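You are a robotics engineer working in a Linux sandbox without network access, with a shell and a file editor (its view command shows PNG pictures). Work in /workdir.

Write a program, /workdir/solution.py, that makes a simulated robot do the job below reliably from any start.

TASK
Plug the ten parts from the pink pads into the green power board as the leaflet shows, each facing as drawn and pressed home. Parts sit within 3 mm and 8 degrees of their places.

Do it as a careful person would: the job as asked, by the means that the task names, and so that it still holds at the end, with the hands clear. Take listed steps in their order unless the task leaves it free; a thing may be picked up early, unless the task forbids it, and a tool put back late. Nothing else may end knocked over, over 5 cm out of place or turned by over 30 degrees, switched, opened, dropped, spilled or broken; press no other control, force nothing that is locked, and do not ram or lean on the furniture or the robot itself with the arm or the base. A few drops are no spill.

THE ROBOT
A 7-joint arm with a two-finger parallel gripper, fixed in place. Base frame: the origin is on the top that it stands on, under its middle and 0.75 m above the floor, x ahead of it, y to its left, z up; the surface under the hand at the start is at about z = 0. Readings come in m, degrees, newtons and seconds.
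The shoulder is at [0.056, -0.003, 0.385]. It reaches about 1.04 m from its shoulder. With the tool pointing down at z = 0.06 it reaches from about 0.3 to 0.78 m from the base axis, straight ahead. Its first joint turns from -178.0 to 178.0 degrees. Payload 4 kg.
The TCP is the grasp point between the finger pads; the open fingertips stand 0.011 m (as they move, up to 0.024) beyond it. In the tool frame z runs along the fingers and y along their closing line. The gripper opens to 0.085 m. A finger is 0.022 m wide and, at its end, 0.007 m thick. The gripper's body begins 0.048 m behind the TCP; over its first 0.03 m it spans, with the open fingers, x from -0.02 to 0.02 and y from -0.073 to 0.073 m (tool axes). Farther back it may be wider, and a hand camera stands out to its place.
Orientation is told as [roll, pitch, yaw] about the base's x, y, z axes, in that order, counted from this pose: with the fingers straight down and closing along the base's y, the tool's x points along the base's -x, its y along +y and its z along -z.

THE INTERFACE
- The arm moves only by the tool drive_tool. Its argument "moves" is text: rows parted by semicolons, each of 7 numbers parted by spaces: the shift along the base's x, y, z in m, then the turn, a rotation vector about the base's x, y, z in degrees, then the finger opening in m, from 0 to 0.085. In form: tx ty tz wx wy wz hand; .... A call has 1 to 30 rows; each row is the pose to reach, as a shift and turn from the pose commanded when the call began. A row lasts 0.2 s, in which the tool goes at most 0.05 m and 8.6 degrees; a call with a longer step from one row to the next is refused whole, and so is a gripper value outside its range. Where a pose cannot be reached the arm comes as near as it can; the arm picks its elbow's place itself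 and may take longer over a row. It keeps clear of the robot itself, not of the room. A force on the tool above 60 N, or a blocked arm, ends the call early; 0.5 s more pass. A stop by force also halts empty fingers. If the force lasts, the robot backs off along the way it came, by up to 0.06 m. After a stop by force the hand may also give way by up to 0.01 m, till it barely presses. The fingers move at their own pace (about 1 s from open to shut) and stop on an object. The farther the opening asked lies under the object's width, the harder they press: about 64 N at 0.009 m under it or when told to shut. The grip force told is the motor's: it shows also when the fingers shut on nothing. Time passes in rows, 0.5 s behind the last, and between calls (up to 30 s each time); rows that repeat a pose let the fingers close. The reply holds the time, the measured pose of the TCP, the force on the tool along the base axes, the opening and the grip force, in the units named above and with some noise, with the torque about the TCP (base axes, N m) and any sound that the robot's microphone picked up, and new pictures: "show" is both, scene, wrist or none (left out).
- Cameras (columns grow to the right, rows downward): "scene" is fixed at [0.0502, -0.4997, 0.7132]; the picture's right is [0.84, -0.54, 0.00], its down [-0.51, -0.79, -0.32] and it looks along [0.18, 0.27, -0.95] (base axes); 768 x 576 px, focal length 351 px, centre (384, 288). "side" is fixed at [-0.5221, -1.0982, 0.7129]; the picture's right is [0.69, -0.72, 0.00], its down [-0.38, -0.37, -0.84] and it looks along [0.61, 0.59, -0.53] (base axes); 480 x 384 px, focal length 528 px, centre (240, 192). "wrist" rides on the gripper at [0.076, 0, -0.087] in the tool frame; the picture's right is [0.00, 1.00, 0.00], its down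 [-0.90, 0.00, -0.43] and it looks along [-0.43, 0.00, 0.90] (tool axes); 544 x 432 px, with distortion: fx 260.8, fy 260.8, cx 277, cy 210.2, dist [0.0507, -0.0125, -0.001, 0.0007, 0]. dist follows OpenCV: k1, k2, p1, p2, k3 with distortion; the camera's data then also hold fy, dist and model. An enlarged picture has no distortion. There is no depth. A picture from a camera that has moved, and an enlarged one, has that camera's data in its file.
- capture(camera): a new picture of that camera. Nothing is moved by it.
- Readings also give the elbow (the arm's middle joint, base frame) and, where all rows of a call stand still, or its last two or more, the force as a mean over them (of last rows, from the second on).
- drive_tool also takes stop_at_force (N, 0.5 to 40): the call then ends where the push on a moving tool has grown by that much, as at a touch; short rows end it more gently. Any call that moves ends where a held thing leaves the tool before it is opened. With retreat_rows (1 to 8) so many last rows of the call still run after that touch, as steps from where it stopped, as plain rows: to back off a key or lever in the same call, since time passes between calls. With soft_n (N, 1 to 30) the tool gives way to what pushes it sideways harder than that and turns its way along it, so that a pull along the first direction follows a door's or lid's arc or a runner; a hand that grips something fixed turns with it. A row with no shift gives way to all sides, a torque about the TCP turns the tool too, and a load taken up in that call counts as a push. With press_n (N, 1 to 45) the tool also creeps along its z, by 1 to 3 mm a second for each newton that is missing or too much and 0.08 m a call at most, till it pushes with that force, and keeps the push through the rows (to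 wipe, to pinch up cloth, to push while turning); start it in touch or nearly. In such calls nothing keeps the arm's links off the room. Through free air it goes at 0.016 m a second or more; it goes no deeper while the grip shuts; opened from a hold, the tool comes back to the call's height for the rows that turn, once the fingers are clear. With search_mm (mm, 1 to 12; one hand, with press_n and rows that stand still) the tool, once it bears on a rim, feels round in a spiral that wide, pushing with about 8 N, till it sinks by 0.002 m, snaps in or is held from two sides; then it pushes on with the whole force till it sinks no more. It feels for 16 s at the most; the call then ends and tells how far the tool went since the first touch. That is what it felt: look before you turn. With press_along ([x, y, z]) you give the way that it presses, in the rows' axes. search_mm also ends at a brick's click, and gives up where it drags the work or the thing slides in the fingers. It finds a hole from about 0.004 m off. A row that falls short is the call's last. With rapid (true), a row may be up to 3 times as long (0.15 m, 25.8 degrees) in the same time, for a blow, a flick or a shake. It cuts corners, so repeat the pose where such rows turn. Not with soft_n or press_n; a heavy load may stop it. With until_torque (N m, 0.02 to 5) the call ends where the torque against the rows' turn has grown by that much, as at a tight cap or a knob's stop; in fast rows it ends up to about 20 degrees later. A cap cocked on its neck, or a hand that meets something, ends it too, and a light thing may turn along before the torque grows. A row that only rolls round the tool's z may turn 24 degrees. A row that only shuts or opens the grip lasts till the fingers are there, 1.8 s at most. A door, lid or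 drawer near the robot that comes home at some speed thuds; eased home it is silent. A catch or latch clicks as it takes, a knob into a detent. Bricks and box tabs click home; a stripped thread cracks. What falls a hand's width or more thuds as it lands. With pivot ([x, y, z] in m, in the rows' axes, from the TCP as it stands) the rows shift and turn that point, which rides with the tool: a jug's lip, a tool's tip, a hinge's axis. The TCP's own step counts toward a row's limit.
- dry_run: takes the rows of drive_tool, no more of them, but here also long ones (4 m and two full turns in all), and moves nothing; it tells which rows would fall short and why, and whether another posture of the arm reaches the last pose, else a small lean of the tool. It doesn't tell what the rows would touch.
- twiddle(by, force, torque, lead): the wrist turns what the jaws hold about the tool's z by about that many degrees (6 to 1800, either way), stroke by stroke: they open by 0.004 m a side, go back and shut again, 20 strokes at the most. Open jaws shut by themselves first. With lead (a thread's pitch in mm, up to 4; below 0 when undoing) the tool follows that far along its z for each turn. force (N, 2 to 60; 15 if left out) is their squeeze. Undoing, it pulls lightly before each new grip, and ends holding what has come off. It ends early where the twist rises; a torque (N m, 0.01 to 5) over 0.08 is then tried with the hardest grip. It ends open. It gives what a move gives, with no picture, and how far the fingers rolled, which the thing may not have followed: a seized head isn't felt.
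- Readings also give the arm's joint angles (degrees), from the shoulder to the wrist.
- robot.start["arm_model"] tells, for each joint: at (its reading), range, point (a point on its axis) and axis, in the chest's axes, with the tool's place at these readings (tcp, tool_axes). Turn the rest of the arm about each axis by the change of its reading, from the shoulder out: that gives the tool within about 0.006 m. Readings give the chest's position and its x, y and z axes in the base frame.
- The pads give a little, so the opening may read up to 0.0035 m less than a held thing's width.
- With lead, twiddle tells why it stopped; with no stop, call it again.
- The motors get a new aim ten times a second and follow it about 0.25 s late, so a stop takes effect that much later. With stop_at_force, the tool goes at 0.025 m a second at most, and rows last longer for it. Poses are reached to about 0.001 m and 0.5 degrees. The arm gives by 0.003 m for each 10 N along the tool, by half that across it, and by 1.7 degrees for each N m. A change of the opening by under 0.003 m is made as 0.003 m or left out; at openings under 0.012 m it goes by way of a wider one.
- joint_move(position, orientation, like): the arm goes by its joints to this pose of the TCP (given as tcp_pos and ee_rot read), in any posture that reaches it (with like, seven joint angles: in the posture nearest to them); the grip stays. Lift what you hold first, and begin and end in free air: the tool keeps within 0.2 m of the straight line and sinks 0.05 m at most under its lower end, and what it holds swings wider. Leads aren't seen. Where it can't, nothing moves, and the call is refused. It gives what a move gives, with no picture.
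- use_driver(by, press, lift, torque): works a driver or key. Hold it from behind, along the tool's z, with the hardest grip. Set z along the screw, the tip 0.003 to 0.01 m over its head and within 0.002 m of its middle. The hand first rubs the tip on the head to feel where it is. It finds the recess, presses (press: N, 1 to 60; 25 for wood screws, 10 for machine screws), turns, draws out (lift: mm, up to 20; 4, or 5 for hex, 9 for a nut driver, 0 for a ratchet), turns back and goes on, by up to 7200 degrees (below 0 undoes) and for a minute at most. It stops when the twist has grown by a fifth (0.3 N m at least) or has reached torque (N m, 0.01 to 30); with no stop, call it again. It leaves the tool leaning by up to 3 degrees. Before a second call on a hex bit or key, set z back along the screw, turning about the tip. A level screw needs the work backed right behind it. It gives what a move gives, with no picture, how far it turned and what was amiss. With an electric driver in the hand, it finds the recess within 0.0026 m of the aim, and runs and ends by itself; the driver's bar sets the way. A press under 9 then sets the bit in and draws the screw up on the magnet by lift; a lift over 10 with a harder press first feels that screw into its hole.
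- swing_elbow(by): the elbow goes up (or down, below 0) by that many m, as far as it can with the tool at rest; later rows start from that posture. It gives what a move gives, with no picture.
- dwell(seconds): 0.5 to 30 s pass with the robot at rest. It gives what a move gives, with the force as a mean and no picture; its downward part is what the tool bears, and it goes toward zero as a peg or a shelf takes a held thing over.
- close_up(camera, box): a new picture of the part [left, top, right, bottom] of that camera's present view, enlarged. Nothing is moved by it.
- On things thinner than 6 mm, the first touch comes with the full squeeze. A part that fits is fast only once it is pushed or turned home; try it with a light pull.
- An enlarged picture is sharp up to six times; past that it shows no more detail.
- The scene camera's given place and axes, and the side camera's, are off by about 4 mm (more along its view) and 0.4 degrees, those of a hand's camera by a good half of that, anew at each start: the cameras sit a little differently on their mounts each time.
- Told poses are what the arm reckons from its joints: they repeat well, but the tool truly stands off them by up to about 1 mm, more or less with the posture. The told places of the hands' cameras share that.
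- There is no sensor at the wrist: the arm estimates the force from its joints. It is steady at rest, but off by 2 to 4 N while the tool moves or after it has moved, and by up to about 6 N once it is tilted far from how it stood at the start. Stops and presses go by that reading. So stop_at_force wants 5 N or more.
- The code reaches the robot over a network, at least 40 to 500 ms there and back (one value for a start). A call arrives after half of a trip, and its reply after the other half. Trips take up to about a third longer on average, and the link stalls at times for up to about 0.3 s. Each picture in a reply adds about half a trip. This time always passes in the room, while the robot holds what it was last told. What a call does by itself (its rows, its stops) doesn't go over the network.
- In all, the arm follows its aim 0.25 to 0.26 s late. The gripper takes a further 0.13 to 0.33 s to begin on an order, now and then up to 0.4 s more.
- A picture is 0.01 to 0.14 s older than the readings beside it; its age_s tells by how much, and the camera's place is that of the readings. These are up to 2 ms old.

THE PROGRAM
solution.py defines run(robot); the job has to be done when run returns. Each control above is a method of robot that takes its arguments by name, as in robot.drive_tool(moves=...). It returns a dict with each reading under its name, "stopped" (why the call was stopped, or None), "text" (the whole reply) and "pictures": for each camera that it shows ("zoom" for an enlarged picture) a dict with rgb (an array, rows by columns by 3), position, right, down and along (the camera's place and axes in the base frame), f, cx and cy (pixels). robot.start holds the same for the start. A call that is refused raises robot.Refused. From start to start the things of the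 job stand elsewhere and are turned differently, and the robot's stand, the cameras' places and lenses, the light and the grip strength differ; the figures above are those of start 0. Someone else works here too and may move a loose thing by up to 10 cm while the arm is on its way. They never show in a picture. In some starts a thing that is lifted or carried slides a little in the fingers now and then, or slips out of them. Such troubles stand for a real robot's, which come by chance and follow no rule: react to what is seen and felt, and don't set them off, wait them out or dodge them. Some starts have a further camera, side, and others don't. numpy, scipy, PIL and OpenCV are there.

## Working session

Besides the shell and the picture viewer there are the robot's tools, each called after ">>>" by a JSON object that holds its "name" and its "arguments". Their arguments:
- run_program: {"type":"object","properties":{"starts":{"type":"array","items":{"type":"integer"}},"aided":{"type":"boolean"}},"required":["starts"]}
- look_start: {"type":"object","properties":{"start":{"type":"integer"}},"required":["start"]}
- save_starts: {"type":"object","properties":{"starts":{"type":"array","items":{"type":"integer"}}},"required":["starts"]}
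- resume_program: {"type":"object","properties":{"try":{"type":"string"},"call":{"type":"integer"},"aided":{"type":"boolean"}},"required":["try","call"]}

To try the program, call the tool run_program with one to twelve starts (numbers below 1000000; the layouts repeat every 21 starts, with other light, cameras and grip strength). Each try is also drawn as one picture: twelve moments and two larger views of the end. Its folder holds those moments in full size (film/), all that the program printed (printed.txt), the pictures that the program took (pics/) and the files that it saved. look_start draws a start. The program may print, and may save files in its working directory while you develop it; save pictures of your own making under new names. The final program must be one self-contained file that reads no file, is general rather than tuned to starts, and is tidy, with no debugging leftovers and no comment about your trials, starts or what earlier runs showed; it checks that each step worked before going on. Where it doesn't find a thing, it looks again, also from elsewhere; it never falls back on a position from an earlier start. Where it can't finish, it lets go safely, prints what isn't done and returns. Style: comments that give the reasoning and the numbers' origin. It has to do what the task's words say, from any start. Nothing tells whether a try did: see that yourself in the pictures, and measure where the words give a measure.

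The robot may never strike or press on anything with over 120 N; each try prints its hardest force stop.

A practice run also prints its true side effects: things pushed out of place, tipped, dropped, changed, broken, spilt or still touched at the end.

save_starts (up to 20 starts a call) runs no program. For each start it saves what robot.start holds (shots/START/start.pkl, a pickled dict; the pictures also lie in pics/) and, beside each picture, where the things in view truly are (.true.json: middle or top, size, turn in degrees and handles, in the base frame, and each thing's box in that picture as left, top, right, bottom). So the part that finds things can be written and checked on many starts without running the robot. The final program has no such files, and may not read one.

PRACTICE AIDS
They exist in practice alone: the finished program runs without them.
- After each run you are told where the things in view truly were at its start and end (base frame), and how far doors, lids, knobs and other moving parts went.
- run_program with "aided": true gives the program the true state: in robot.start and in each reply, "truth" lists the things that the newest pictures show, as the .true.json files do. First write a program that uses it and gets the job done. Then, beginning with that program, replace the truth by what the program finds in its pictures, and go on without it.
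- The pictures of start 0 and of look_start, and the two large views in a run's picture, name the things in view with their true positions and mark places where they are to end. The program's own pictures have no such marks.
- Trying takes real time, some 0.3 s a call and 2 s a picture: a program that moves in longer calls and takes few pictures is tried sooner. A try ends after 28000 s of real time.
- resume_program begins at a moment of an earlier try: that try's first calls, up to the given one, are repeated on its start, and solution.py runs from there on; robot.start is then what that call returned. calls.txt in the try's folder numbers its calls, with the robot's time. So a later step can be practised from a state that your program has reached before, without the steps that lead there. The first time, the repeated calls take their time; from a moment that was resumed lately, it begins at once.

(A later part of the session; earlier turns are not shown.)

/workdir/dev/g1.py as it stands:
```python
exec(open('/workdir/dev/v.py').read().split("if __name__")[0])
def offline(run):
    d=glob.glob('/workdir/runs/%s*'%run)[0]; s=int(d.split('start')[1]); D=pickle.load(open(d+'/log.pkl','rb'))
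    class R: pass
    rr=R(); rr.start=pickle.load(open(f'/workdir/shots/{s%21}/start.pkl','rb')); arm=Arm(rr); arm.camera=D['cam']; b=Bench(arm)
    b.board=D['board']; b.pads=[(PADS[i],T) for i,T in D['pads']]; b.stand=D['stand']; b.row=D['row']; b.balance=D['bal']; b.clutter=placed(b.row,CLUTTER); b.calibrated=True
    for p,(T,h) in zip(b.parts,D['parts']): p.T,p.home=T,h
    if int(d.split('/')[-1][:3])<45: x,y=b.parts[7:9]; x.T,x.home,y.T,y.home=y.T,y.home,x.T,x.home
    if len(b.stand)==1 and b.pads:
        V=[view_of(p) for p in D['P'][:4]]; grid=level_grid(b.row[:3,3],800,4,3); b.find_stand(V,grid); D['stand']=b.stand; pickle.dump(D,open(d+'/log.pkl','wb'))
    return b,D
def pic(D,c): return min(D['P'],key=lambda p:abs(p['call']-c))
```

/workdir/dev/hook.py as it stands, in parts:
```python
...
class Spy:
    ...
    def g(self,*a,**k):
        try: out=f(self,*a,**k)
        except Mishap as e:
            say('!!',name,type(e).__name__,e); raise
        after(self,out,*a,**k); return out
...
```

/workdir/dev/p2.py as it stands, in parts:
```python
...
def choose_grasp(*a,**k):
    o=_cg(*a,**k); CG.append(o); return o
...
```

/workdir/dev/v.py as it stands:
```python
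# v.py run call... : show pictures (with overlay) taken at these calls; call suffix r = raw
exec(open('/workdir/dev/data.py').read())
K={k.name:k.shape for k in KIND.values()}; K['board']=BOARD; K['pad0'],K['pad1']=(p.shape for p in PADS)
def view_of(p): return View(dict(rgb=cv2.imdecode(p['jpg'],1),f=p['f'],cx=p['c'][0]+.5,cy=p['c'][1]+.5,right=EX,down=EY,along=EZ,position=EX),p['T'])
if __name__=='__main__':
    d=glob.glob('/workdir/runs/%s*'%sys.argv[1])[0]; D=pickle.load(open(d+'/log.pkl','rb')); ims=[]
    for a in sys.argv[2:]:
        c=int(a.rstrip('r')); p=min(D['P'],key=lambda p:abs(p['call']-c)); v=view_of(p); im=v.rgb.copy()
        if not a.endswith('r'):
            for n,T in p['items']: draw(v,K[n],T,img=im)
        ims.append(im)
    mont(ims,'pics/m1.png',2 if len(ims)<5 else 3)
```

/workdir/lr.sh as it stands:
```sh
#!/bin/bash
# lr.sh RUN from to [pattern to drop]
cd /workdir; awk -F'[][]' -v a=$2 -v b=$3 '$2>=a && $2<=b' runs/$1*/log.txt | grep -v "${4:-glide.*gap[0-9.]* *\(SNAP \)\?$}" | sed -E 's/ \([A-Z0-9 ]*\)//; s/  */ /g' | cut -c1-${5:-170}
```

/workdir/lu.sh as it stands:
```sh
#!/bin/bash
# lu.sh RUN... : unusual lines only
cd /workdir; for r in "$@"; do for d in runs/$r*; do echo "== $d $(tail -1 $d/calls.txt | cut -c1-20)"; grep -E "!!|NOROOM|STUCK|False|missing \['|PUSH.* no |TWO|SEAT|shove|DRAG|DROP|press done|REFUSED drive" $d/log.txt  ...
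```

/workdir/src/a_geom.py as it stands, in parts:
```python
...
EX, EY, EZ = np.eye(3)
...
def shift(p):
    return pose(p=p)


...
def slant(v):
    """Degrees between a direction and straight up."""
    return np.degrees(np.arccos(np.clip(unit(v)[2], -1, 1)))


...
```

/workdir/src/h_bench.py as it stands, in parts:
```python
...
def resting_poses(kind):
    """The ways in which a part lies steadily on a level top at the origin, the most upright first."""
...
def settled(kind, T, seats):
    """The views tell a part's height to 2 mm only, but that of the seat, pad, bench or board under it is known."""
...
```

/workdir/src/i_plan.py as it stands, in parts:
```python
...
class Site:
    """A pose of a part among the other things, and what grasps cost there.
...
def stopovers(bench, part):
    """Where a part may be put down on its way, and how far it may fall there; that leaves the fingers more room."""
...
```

```bash
cd /workdir; ./lu.sh 054_start304 054_start305 054_start306 | grep -v "test drop\|spot missing" | cut -c1-100; ./lu.sh 054_start307 | grep -v "test drop\|spot missing" | cut -c1-90 | head -70
```

```text
== runs/054_start304 1226 2381.1 s close_
[270] DROP radio [93.6,-430.6,51.2]
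[308] PLAN NOROOM radio [103.4,-491.6,25.0] 1s
[308] DRAG radio [2.5,-6.5] 25
[321] PLAN radio at [99.3,-496.7,25.0] tilt90 TWO>90 12s w20.0 bite3.3 ax0 lean 0/0 camdn
[425] DROP relay [48.1,-485.6,57.9]
[459] inspect relay False -0.93/0.05 [169.7,-295.5,-8.3]
[468] PLAN relay at [53.7,-452.3,33.5] tilt89 TWO>90 35s w32.0 bite3.5 ax2 lean 16/11 camdn
[627] DROP red fuse [70.9,-374.5,64.0]
[661] PLAN red fuse at [59.2,-211.3,18.6] tilt180 TWO>86 15s w19.1 bite3.0 ax0 lean 55/39 camdn
[696] PLAN red fuse at [-12.5,-251.0,7.9] tilt86 TWO>86 16s w19.1 bite3.6 ax0 lean 1/1 camdn
[733] PLAN red fuse at [110.0,-642.9,7.9] tilt86 SEAT 16s w19.1 bite2.8 ax0 lean 56/30 camdn
[823] PLAN blue fuse at [-29.0,-681.6,7.9] tilt116 TWO>86 11s w19.1 bite2.4 ax0 lean 26/4 camdn
[837] !! glide Slipped the part slipped out of the fingers
[837] !! draw_out Slipped the part slipped out of the fingers
[837] !! pick Slipped the part slipped out of the fingers
[872] PLAN blue fuse at [-53.1,-672.4,1.9] tilt86 TWO>86 9s w19.1 bite3.6 ax0 lean 1/1 camup
[904] PLAN blue fuse at [110.9,-642.6,7.9] tilt86 SEAT 14s w19.1 bite2.7 ax0 lean 61/25 camdn
[992] PLAN terminal plug at [35.1,-570.9,12.5] tilt90 TWO>90 11s w20.8 bite8.1 ax0 lean 5/5 camup
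[1036] DROP terminal plug [79.7,-419.6,58.1]
[1080] PLAN NOROOM terminal plug [79.9,-418.0,44.8] 3s
[1117] PLAN NOROOM terminal plug [79.8,-418.1,29.7] 5s
[1117] DRAG terminal plug [-5.5,4.4] 0
[1137] inspect terminal plug False 0.30/0.26 [80.1,-416.7,41.0]
== runs/054_start305 1173 2208.0 s close_
[190] !! glide Slipped the part slipped out of the fingers
[190] !! insert Slipped the part slipped out of the fingers
[240] PLAN driver at [53.8,-421.2,30.4] tilt101 TWO>0 43s w20.4 bite4.8 ax0 lean 51/50 camdn
[390] DROP radio [27.0,-367.3,63.6]
[429] inspect radio False -0.60/0.25 [451.8,-12.9,8.7]
[446] PLAN radio at [-83.5,-400.5,3.0] tilt90 TWO>90 12s w20.0 bite3.3 ax0 lean 0/0 camdn
[571] PLAN relay at [128.6,-601.9,13.5] tilt90 TWO>90 20s w21.7 bite8.8 ax0 lean 5/5 camup
[615] DROP relay [65.9,-501.5,61.7]
[648] inspect relay False -0.57/0.06 [195.7,-321.1,1.7]
[658] PLAN relay at [99.8,-500.5,32.9] tilt90 TWO>90 31s w32.0 bite5.0 ax2 lean 0/0 camdn
[782] PLAN blue fuse at [-24.1,-657.5,7.9] tilt86 TWO>86 12s w19.1 bite3.6 ax0 lean 1/1 camup
[808] PLAN blue fuse at [-13.8,-599.0,7.9] tilt86 SEAT 8s w19.1 bite2.7 ax0 lean 46/40 camup
[860] DROP blue fuse [98.3,-448.8,63.4]
[902] PLAN blue fuse at [190.4,-477.1,9.3] tilt88 TWO>86 13s w18.8 bite5.1 ax2 lean 35/55 camup
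[915] !! pick Mishap the fingers met something over the blue fuse
[957] PLAN blue fuse at [190.5,-477.1,9.3] tilt89 TWO>86 10s w18.8 bite5.3 ax2 lean 35/55 camup
[989] PLAN blue fuse at [39.0,-648.9,7.9] tilt86 SEAT 8s w19.1 bite2.8 ax0 lean 56/30 camdn
[1054] PUSH blue fuse 6.0@14 6.5@2 no 14
[1085] PLAN terminal plug at [-4.3,-692.6,12.5] tilt90 TWO>90 11s w22.0 bite5.3 ax2 lean 30/30 camdn
== runs/054_start306 1265 2568.2 s close_
[227] DROP driver [29.1,-387.8,58.1]
[264] PLAN driver at [44.2,-440.6,30.4] tilt101 TWO>101 38s w20.4 bite5.7 ax0 lean 1/1 camdn
[359] DROP radio [47.6,-424.8,57.4]
[395] PLAN NOROOM radio [43.6,-464.2,28.2] 2s
[395] DRAG radio [-5.8,-3.9] -50
[407] PLAN NOROOM radio [44.0,-464.9,23.6] 1s
[407] DRAG radio [-6.9,1.3] -50
[420] PLAN NOROOM radio [43.9,-460.6,23.6] 1s
[429] shove done
[434] PLAN NOROOM radio [45.7,-466.6,23.6] 1s
[434] DRAG radio [-8.4,12.4] -50
[446] PLAN NOROOM radio [44.5,-453.8,23.6] 1s
[446] DRAG radio [1.9,-24.9] 0
[458] PLAN NOROOM radio [45.5,-475.3,23.6] 1s
[458] DRAG radio [8.3,-23.6] 0
[469] PLAN NOROOM radio [53.0,-496.4,23.6] 37s
[469] DRAG radio [-4.6,-5.3] -25
[639] DROP red fuse [39.2,-441.4,53.1]
[675] PLAN NOROOM red fuse [40.6,-434.5,23.9] 2s
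[675] DRAG red fuse [0.5,-7.0] 0
[690] PLAN NOROOM red fuse [38.0,-436.2,23.9] 2s
[718] PLAN NOROOM red fuse [38.1,-436.3,23.9] 2s
[724] PLAN blue fuse at [27.7,-688.2,7.9] tilt86 SEAT 10s w19.1 bite2.3 ax0 lean 41/45 camup
[781] DROP blue fuse [64.2,-477.9,59.4]
[816] PLAN NOROOM blue fuse [55.8,-475.6,23.9] 2s
[816] DRAG blue fuse [-1.3,-6.9] -25
[827] PLAN NOROOM blue fuse [57.7,-475.1,23.9] 3s
[827] DRAG blue fuse [-2.8,-14.7] -25
[846] PLAN NOROOM blue fuse [68.0,-481.4,23.9] 2s
[846] DRAG blue fuse [-15.0,-1.1] 0
[860] PLAN NOROOM blue fuse [57.8,-480.9,23.9] 2s
[860] DRAG blue fuse [3.9,-5.8] 0
[874] PLAN NOROOM blue fuse [59.5,-480.7,23.9] 2s
[874] DRAG blue fuse [-2.8,-14.7] 0
[887] PLAN NOROOM blue fuse [61.1,-480.7,23.9] 2s
[887] DRAG blue fuse [-15.0,-1.1] 50
[903] PLAN NOROOM blue fuse [44.3,-478.0,23.9] 2s
[903] DRAG blue fuse [8.5,-12.4] -50
[915] PLAN NOROOM blue fuse [45.4,-475.2,23.9] 1s
[915] DRAG blue fuse [8.3,-23.6] -50
[936] PLAN blue fuse at [64.7,-499.9,23.9] tilt86 TWO>86 14s w19.1 bite3.6 ax0 lean 1/1 camdn
[968] PLAN blue fuse at [80.8,-649.2,7.9] tilt86 SEAT 10s w19.1 bite2.7 ax0 lean 46/40 camup
[1016] PLAN terminal plug at [95.5,-561.7,8.4] tilt98 TWO>90 16s w20.8 bite6.2 ax0 lean 13/5 camdn
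[1120] PLAN NOROOM red fuse [36.9,-434.9,23.9] 2s
[1148] PLAN NOROOM red fuse [36.7,-435.0,23.9] 3s
[1222] PLAN NOROOM red fuse [36.4,-434.2,23.9] 3s
[1250] PLAN NOROOM red fuse [36.2,-434.3,23.9] 2s
== runs/054_start307 1962 4911.8 s close_
[283] DROP radio [41.1,-505.1,60.1]
[317] PLAN NOROOM radio [-61.1,-494.5,1.6] 61s
[327] shove done
[331] PLAN NOROOM radio [-58.1,-510.2,1.6] 53s
[340] shove done
[345] PLAN NOROOM radio [-55.5,-524.5,1.6] 56s
[355] shove done
[359] PLAN NOROOM radio [-45.3,-513.7,1.6] 55s
[367] shove done
[372] PLAN NOROOM radio [-42.8,-530.0,1.6] 54s
[382] shove done
[386] PLAN NOROOM radio [-43.8,-514.3,1.6] 53s
[395] shove done
[400] PLAN NOROOM radio [-44.7,-500.3,1.6] 55s
[410] shove done
[414] PLAN NOROOM radio [-42.3,-516.0,1.6] 58s
[422] shove done
[427] PLAN NOROOM radio [-58.8,-518.3,1.6] 57s
[436] shove done
[440] PLAN NOROOM radio [-52.1,-534.2,1.6] 63s
[448] shove done
[453] PLAN NOROOM radio [-44.4,-520.8,1.6] 57s
[462] shove done
[468] PLAN relay at [124.5,-646.6,14.0] tilt100 TWO>90 17s w21.7 bite8.7 ax0 lean 15/5 cam
[529] DROP relay [57.2,-366.2,61.6]
[694] DROP red fuse [50.2,-462.7,48.5]
[733] PLAN NOROOM red fuse [65.0,-382.3,23.9] 2s
[733] DRAG red fuse [-0.5,7.0] 25
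[744] PLAN NOROOM red fuse [61.7,-375.6,23.9] 2s
[744] DRAG red fuse [-0.5,7.0] 0
[756] PLAN NOROOM red fuse [61.1,-371.7,23.9] 2s
[756] DRAG red fuse [2.3,-6.6] 0
[768] PLAN NOROOM red fuse [62.3,-376.2,23.9] 2s
[768] DRAG red fuse [0.0,0.0] -25
[780] PLAN NOROOM red fuse [65.5,-378.8,23.9] 2s
[780] DRAG red fuse [0.0,0.0] 25
[793] PLAN NOROOM red fuse [63.3,-373.6,23.9] 3s
[793] DRAG red fuse [-3.0,-6.3] 0
[804] PLAN NOROOM red fuse [60.4,-378.5,23.9] 3s
[804] DRAG red fuse [4.6,5.3] 0
[816] PLAN NOROOM red fuse [63.8,-374.8,23.9] 2s
[816] DRAG red fuse [-5.3,4.6] 0
[828] PLAN NOROOM red fuse [60.4,-371.8,23.9] 2s
[828] DRAG red fuse [0.0,0.0] 25
[841] PLAN NOROOM red fuse [56.9,-370.3,23.9] 2s
[841] DRAG red fuse [3.0,6.3] -25
[856] PLAN NOROOM red fuse [62.2,-357.1,23.9] 2s
[856] DRAG red fuse [-1.3,-6.9] 0
[871] PLAN blue fuse at [2.9,-720.9,7.9] tilt116 TWO>86 25s w19.1 bite3.9 ax0 lean 24/54 c
[904] PLAN blue fuse at [61.0,-640.6,7.9] tilt86 TWO>86 9s w19.1 bite3.6 ax0 lean 1/1 camu
[931] PLAN blue fuse at [-12.7,-598.6,7.9] tilt86 SEAT 8s w19.1 bite2.7 ax0 lean 46/40 cam
[1015] PLAN terminal plug at [129.0,-722.5,8.5] tilt98 TWO>90 13s w20.8 bite6.3 ax0 lean 1
[1105] PLAN NOROOM radio [-48.3,-507.7,1.6] 50s
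[1113] shove done
[1118] PLAN NOROOM radio [-45.8,-523.1,1.6] 49s
[1132] shove done
[1141] PLAN NOROOM radio [-55.9,-527.5,1.6] 54s
[1149] shove done
[1153] PLAN NOROOM radio [-57.6,-515.1,1.6] 50s
[1162] shove done
[1166] PLAN NOROOM radio [-59.6,-503.9,1.6] 48s
[1176] shove done
[1180] PLAN NOROOM radio [-57.9,-520.1,1.6] 53s
[1190] shove done
[1194] PLAN NOROOM radio [-42.6,-525.1,1.6] 52s
[1203] shove done
[1208] PLAN NOROOM radio [-48.3,-537.1,1.6] 54s
[1219] shove done
[1223] PLAN NOROOM radio [-52.8,-527.5,1.6] 53s
```

```bash
cd /workdir && cat > dev/p10.py <<'E'
exec(open('/workdir/dev/p2.py').read().split("if __name__")[0])
b,D=offline('054_start307'); P=b.parts[4]
T=[v['items'][0][1] for v in D['P'] if v['tag']=='insp' and v['items'][0][0]=='radio' and v['call']>300][0]
P.T=settled(P.kind,T,[]); print(P.T.round(2))
for i,p in enumerate(b.parts):
    if i>4: p.home=False; p.T=None
socket=[Site(b,P,b.board@P.socket.home,0,True,True)]
s=Site(b,P,P.T); c,g,_=choose_grasp(s,[s]); print('self',c,g.width,g.bite,slant(-(P.T@g.G)[:3,2])); print('direct',choose_grasp(s,socket)[0])
print([R[2,:3].round(2) for R in resting_poses(P.kind)])
import collections; cnt=collections.Counter()
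for place,fall in stopovers(b,P):
    k=tuple(place[2,:3].round(1)); cnt[k,'n']+=1
    if cnt[k,'n']>24: continue
    c1=choose_grasp(s,[Site(b,P,shift(fall*EZ)@place)])[0]; c2=choose_grasp(Site(b,P,place),socket)[0]
    print(k[1],'%.1f %.1f'%(c1,c2),end=' | ')
E
python dev/p10.py; ./lr.sh 054_start306 469 530 | grep "PLAN\|PUSH\|held" | cut -c1-200
```

```text
[[  -0.64   -0.      0.77  -61.1 ]
 [  -0.77   -0.     -0.64 -494.5 ]
 [   0.     -1.     -0.      1.6 ]
 [   0.      0.      0.      1.  ]]
self 5.118515111806131 15.1 2.1 0.0
direct inf
[array([0., 1., 0.]), array([-0., -1.,  0.])]
1.0 inf inf | 1.0 inf inf | 1.0 inf inf | 1.0 inf inf | 1.0 inf inf | 1.0 inf inf | 1.0 inf inf | 1.0 inf 16.1 | 1.0 inf inf | 1.0 inf 16.1 | 1.0 inf inf | 1.0 inf inf | 1.0 inf inf | 1.0 inf inf | 1.0 inf inf | 1.0 inf inf | 1.0 inf inf | 1.0 inf inf | 1.0 inf inf | 1.0 inf inf | 1.0 inf 16.3 | 1.0 inf inf | 1.0 inf inf | 1.0 inf inf | -1.0 5.1 inf | -1.0 5.1 inf | -1.0 5.4 inf | -1.0 5.1 inf | -1.0 5.1 inf | -1.0 5.1 inf | -1.0 5.4 inf | -1.0 5.1 inf | -1.0 inf inf | -1.0 6.3 inf | -1.0 6.3 inf | -1.0 6.4 inf | -1.0 inf inf | -1.0 6.3 inf | -1.0 6.3 inf | -1.0 6.4 inf | -1.0 5.1 inf | -1.0 5.1 inf | -1.0 5.1 inf | -1.0 5.1 inf | -1.0 5.1 inf | -1.0 5.1 inf | -1.0 5.1 inf | -1.0 5.1 inf | [469] PLAN NOROOM radio [53.0,-496.4,23.6] 37s
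[481] PLAN radio at [53.7,-500.3,23.6] tilt90 dir 12s w20.0 bite3.3 ax0 lean 30/60 camup tip [0.0,0.7,22.7]
[494] held [-0.5,-0.2,0.2] [-0.0,-0.1,0.2] 0.59 grip 19.9 53N
[497] held [-0.5,-0.2,0.2] [-0.0,0.1,0.3] 0.60 grip 19.9 53N
[501] held [-0.9,-0.2,-0.2] [0.2,-1.1,0.1] 0.66 grip 19.9 53N
[504] held [-1.0,-0.2,-0.2] [0.1,-1.2,0.1] 0.67 grip 19.9 53N
[514] PUSH radio (-0.2,-0.3)6.0@2 4.6@5 3.4@7 (0.4,-0.0)0.8@6 (0.4,-0.0)0.8@1 SNAP
[526] PLAN relay at [107.3,-686.5,17.0] tilt0 dir 1s w15.0 bite11.0 ax1 lean 10/10 camdn tip [-1.0,0.0,6.1]
```

```bash
cd /workdir && ./lr.sh 054_start306 675 690 zzzz 110; ./lr.sh 054_start306 816 935 zzzz 110 | grep -v "grip\|pad \|PLAN\|done" ; python dev/v.py 054_start306 675 690 816 827 846 860 874 887 903
```

```text
[675] inspect red fuse True 0.67/0.85 [40.6,-434.5,24.2]
[675] pad 0.85 [-15.5,211.2,24.2]
[675] PLAN NOROOM red fuse [40.6,-434.5,23.9] 2s
[675] DRAG red fuse [0.5,-7.0] 0
[676] grip 0.0 -> 0.0 43N F [0.4,-1.3,1.0]
[680] glide z50.9 aim47.3 xy [0.7,-0.8] F [1.0,1.0,4.0] gap0.0 SNAP stopped in r
[681] glide z50.7 aim48.9 xy [0.2,-0.3] F [1.0,1.0,6.0] gap0.0 SNAP 
[682] glide z50.9 aim48.9 xy [-0.2,0.6] F [1.0,0.0,6.0] gap0.0 SNAP 
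[684] drag done
[690] inspect red fuse True 0.69/0.86 [38.0,-436.2,23.5]
[690] pad 0.86 [-18.2,209.6,23.6]
[690] PLAN NOROOM red fuse [38.0,-436.2,23.9] 2s
[690] recovered
[816] inspect blue fuse True 0.66/0.82 [55.8,-475.6,24.0]
[816] DRAG blue fuse [-1.3,-6.9] -25
[820] glide z50.9 aim47.3 xy [-0.2,0.0] F [-0.0,0.0,7.0] gap0.0 SNAP 
[827] inspect blue fuse True 0.60/0.86 [57.7,-475.1,24.2]
[827] DRAG blue fuse [-2.8,-14.7] -25
[831] glide z51.0 aim47.3 xy [-0.4,-0.5] F [-0.0,-2.0,1.0] gap0.0 SNAP stopped in r
[832] glide z50.9 aim49.0 xy [0.7,-0.2] F [1.0,0.0,6.0] gap0.0 SNAP 
[833] glide z51.0 aim49.0 xy [0.7,2.6] F [-0.0,-1.0,2.0] gap0.0 SNAP stopped in r
[840] inspect blue fuse True 0.70/0.85 [68.3,-481.4,24.0]
[846] inspect blue fuse True 0.67/0.86 [68.0,-481.4,24.2]
[846] DRAG blue fuse [-15.0,-1.1] 0
[851] glide z51.1 aim47.3 xy [-0.4,0.2] F [0.0,-1.0,3.0] gap0.0 SNAP stopped in r
[852] glide z50.9 aim49.1 xy [0.0,-0.1] F [0.0,1.0,7.0] gap0.0 SNAP 
[853] glide z51.0 aim49.1 xy [0.7,-0.8] F [2.0,-1.0,5.0] gap0.0 SNAP 
[860] inspect blue fuse True 0.69/0.83 [57.8,-480.9,23.9]
[860] DRAG blue fuse [3.9,-5.8] 0
[865] glide z50.9 aim47.3 xy [-0.2,-0.3] F [-0.0,1.0,8.0] gap0.0 SNAP 
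[874] inspect blue fuse True 0.65/0.88 [59.5,-480.7,24.0]
[874] DRAG blue fuse [-2.8,-14.7] 0
[879] glide z50.8 aim47.3 xy [0.2,-0.2] F [2.0,1.0,8.0] gap0.0 SNAP 
[887] inspect blue fuse True 0.67/0.88 [61.1,-480.6,23.9]
[887] DRAG blue fuse [-15.0,-1.1] 50
[892] glide z50.7 aim47.3 xy [-0.7,-0.7] F [-1.0,-1.0,3.0] gap0.0 SNAP stopped in r
[893] glide z50.4 aim48.7 xy [-0.2,0.0] F [-1.0,0.0,5.0] gap0.0 SNAP 
[894] glide z50.6 aim48.7 xy [0.8,-0.9] F [1.0,-0.0,5.0] gap0.0 SNAP 
[903] inspect blue fuse True 0.73/0.83 [44.3,-478.0,23.8]
[903] DRAG blue fuse [8.5,-12.4] -50
[907] glide z50.8 aim47.3 xy [-0.3,-1.3] F [-1.0,-2.0,6.0] gap0.0 SNAP 
[915] inspect blue fuse True 0.74/0.83 [45.4,-475.2,24.1]
[915] DRAG blue fuse [8.3,-23.6] -50
[920] glide z51.0 aim47.3 xy [-0.2,-0.9] F [1.0,0.0,2.0] gap0.0 SNAP stopped in r
[921] glide z50.9 aim49.0 xy [-0.1,-0.4] F [1.0,1.0,6.0] gap0.0 SNAP 
[922] glide z50.9 aim49.0 xy [-0.2,-1.0] F [-1.0,1.0,5.0] gap0.0 SNAP 
[931] inspect blue fuse True 0.66/0.86 [64.7,-499.9,24.5]
```

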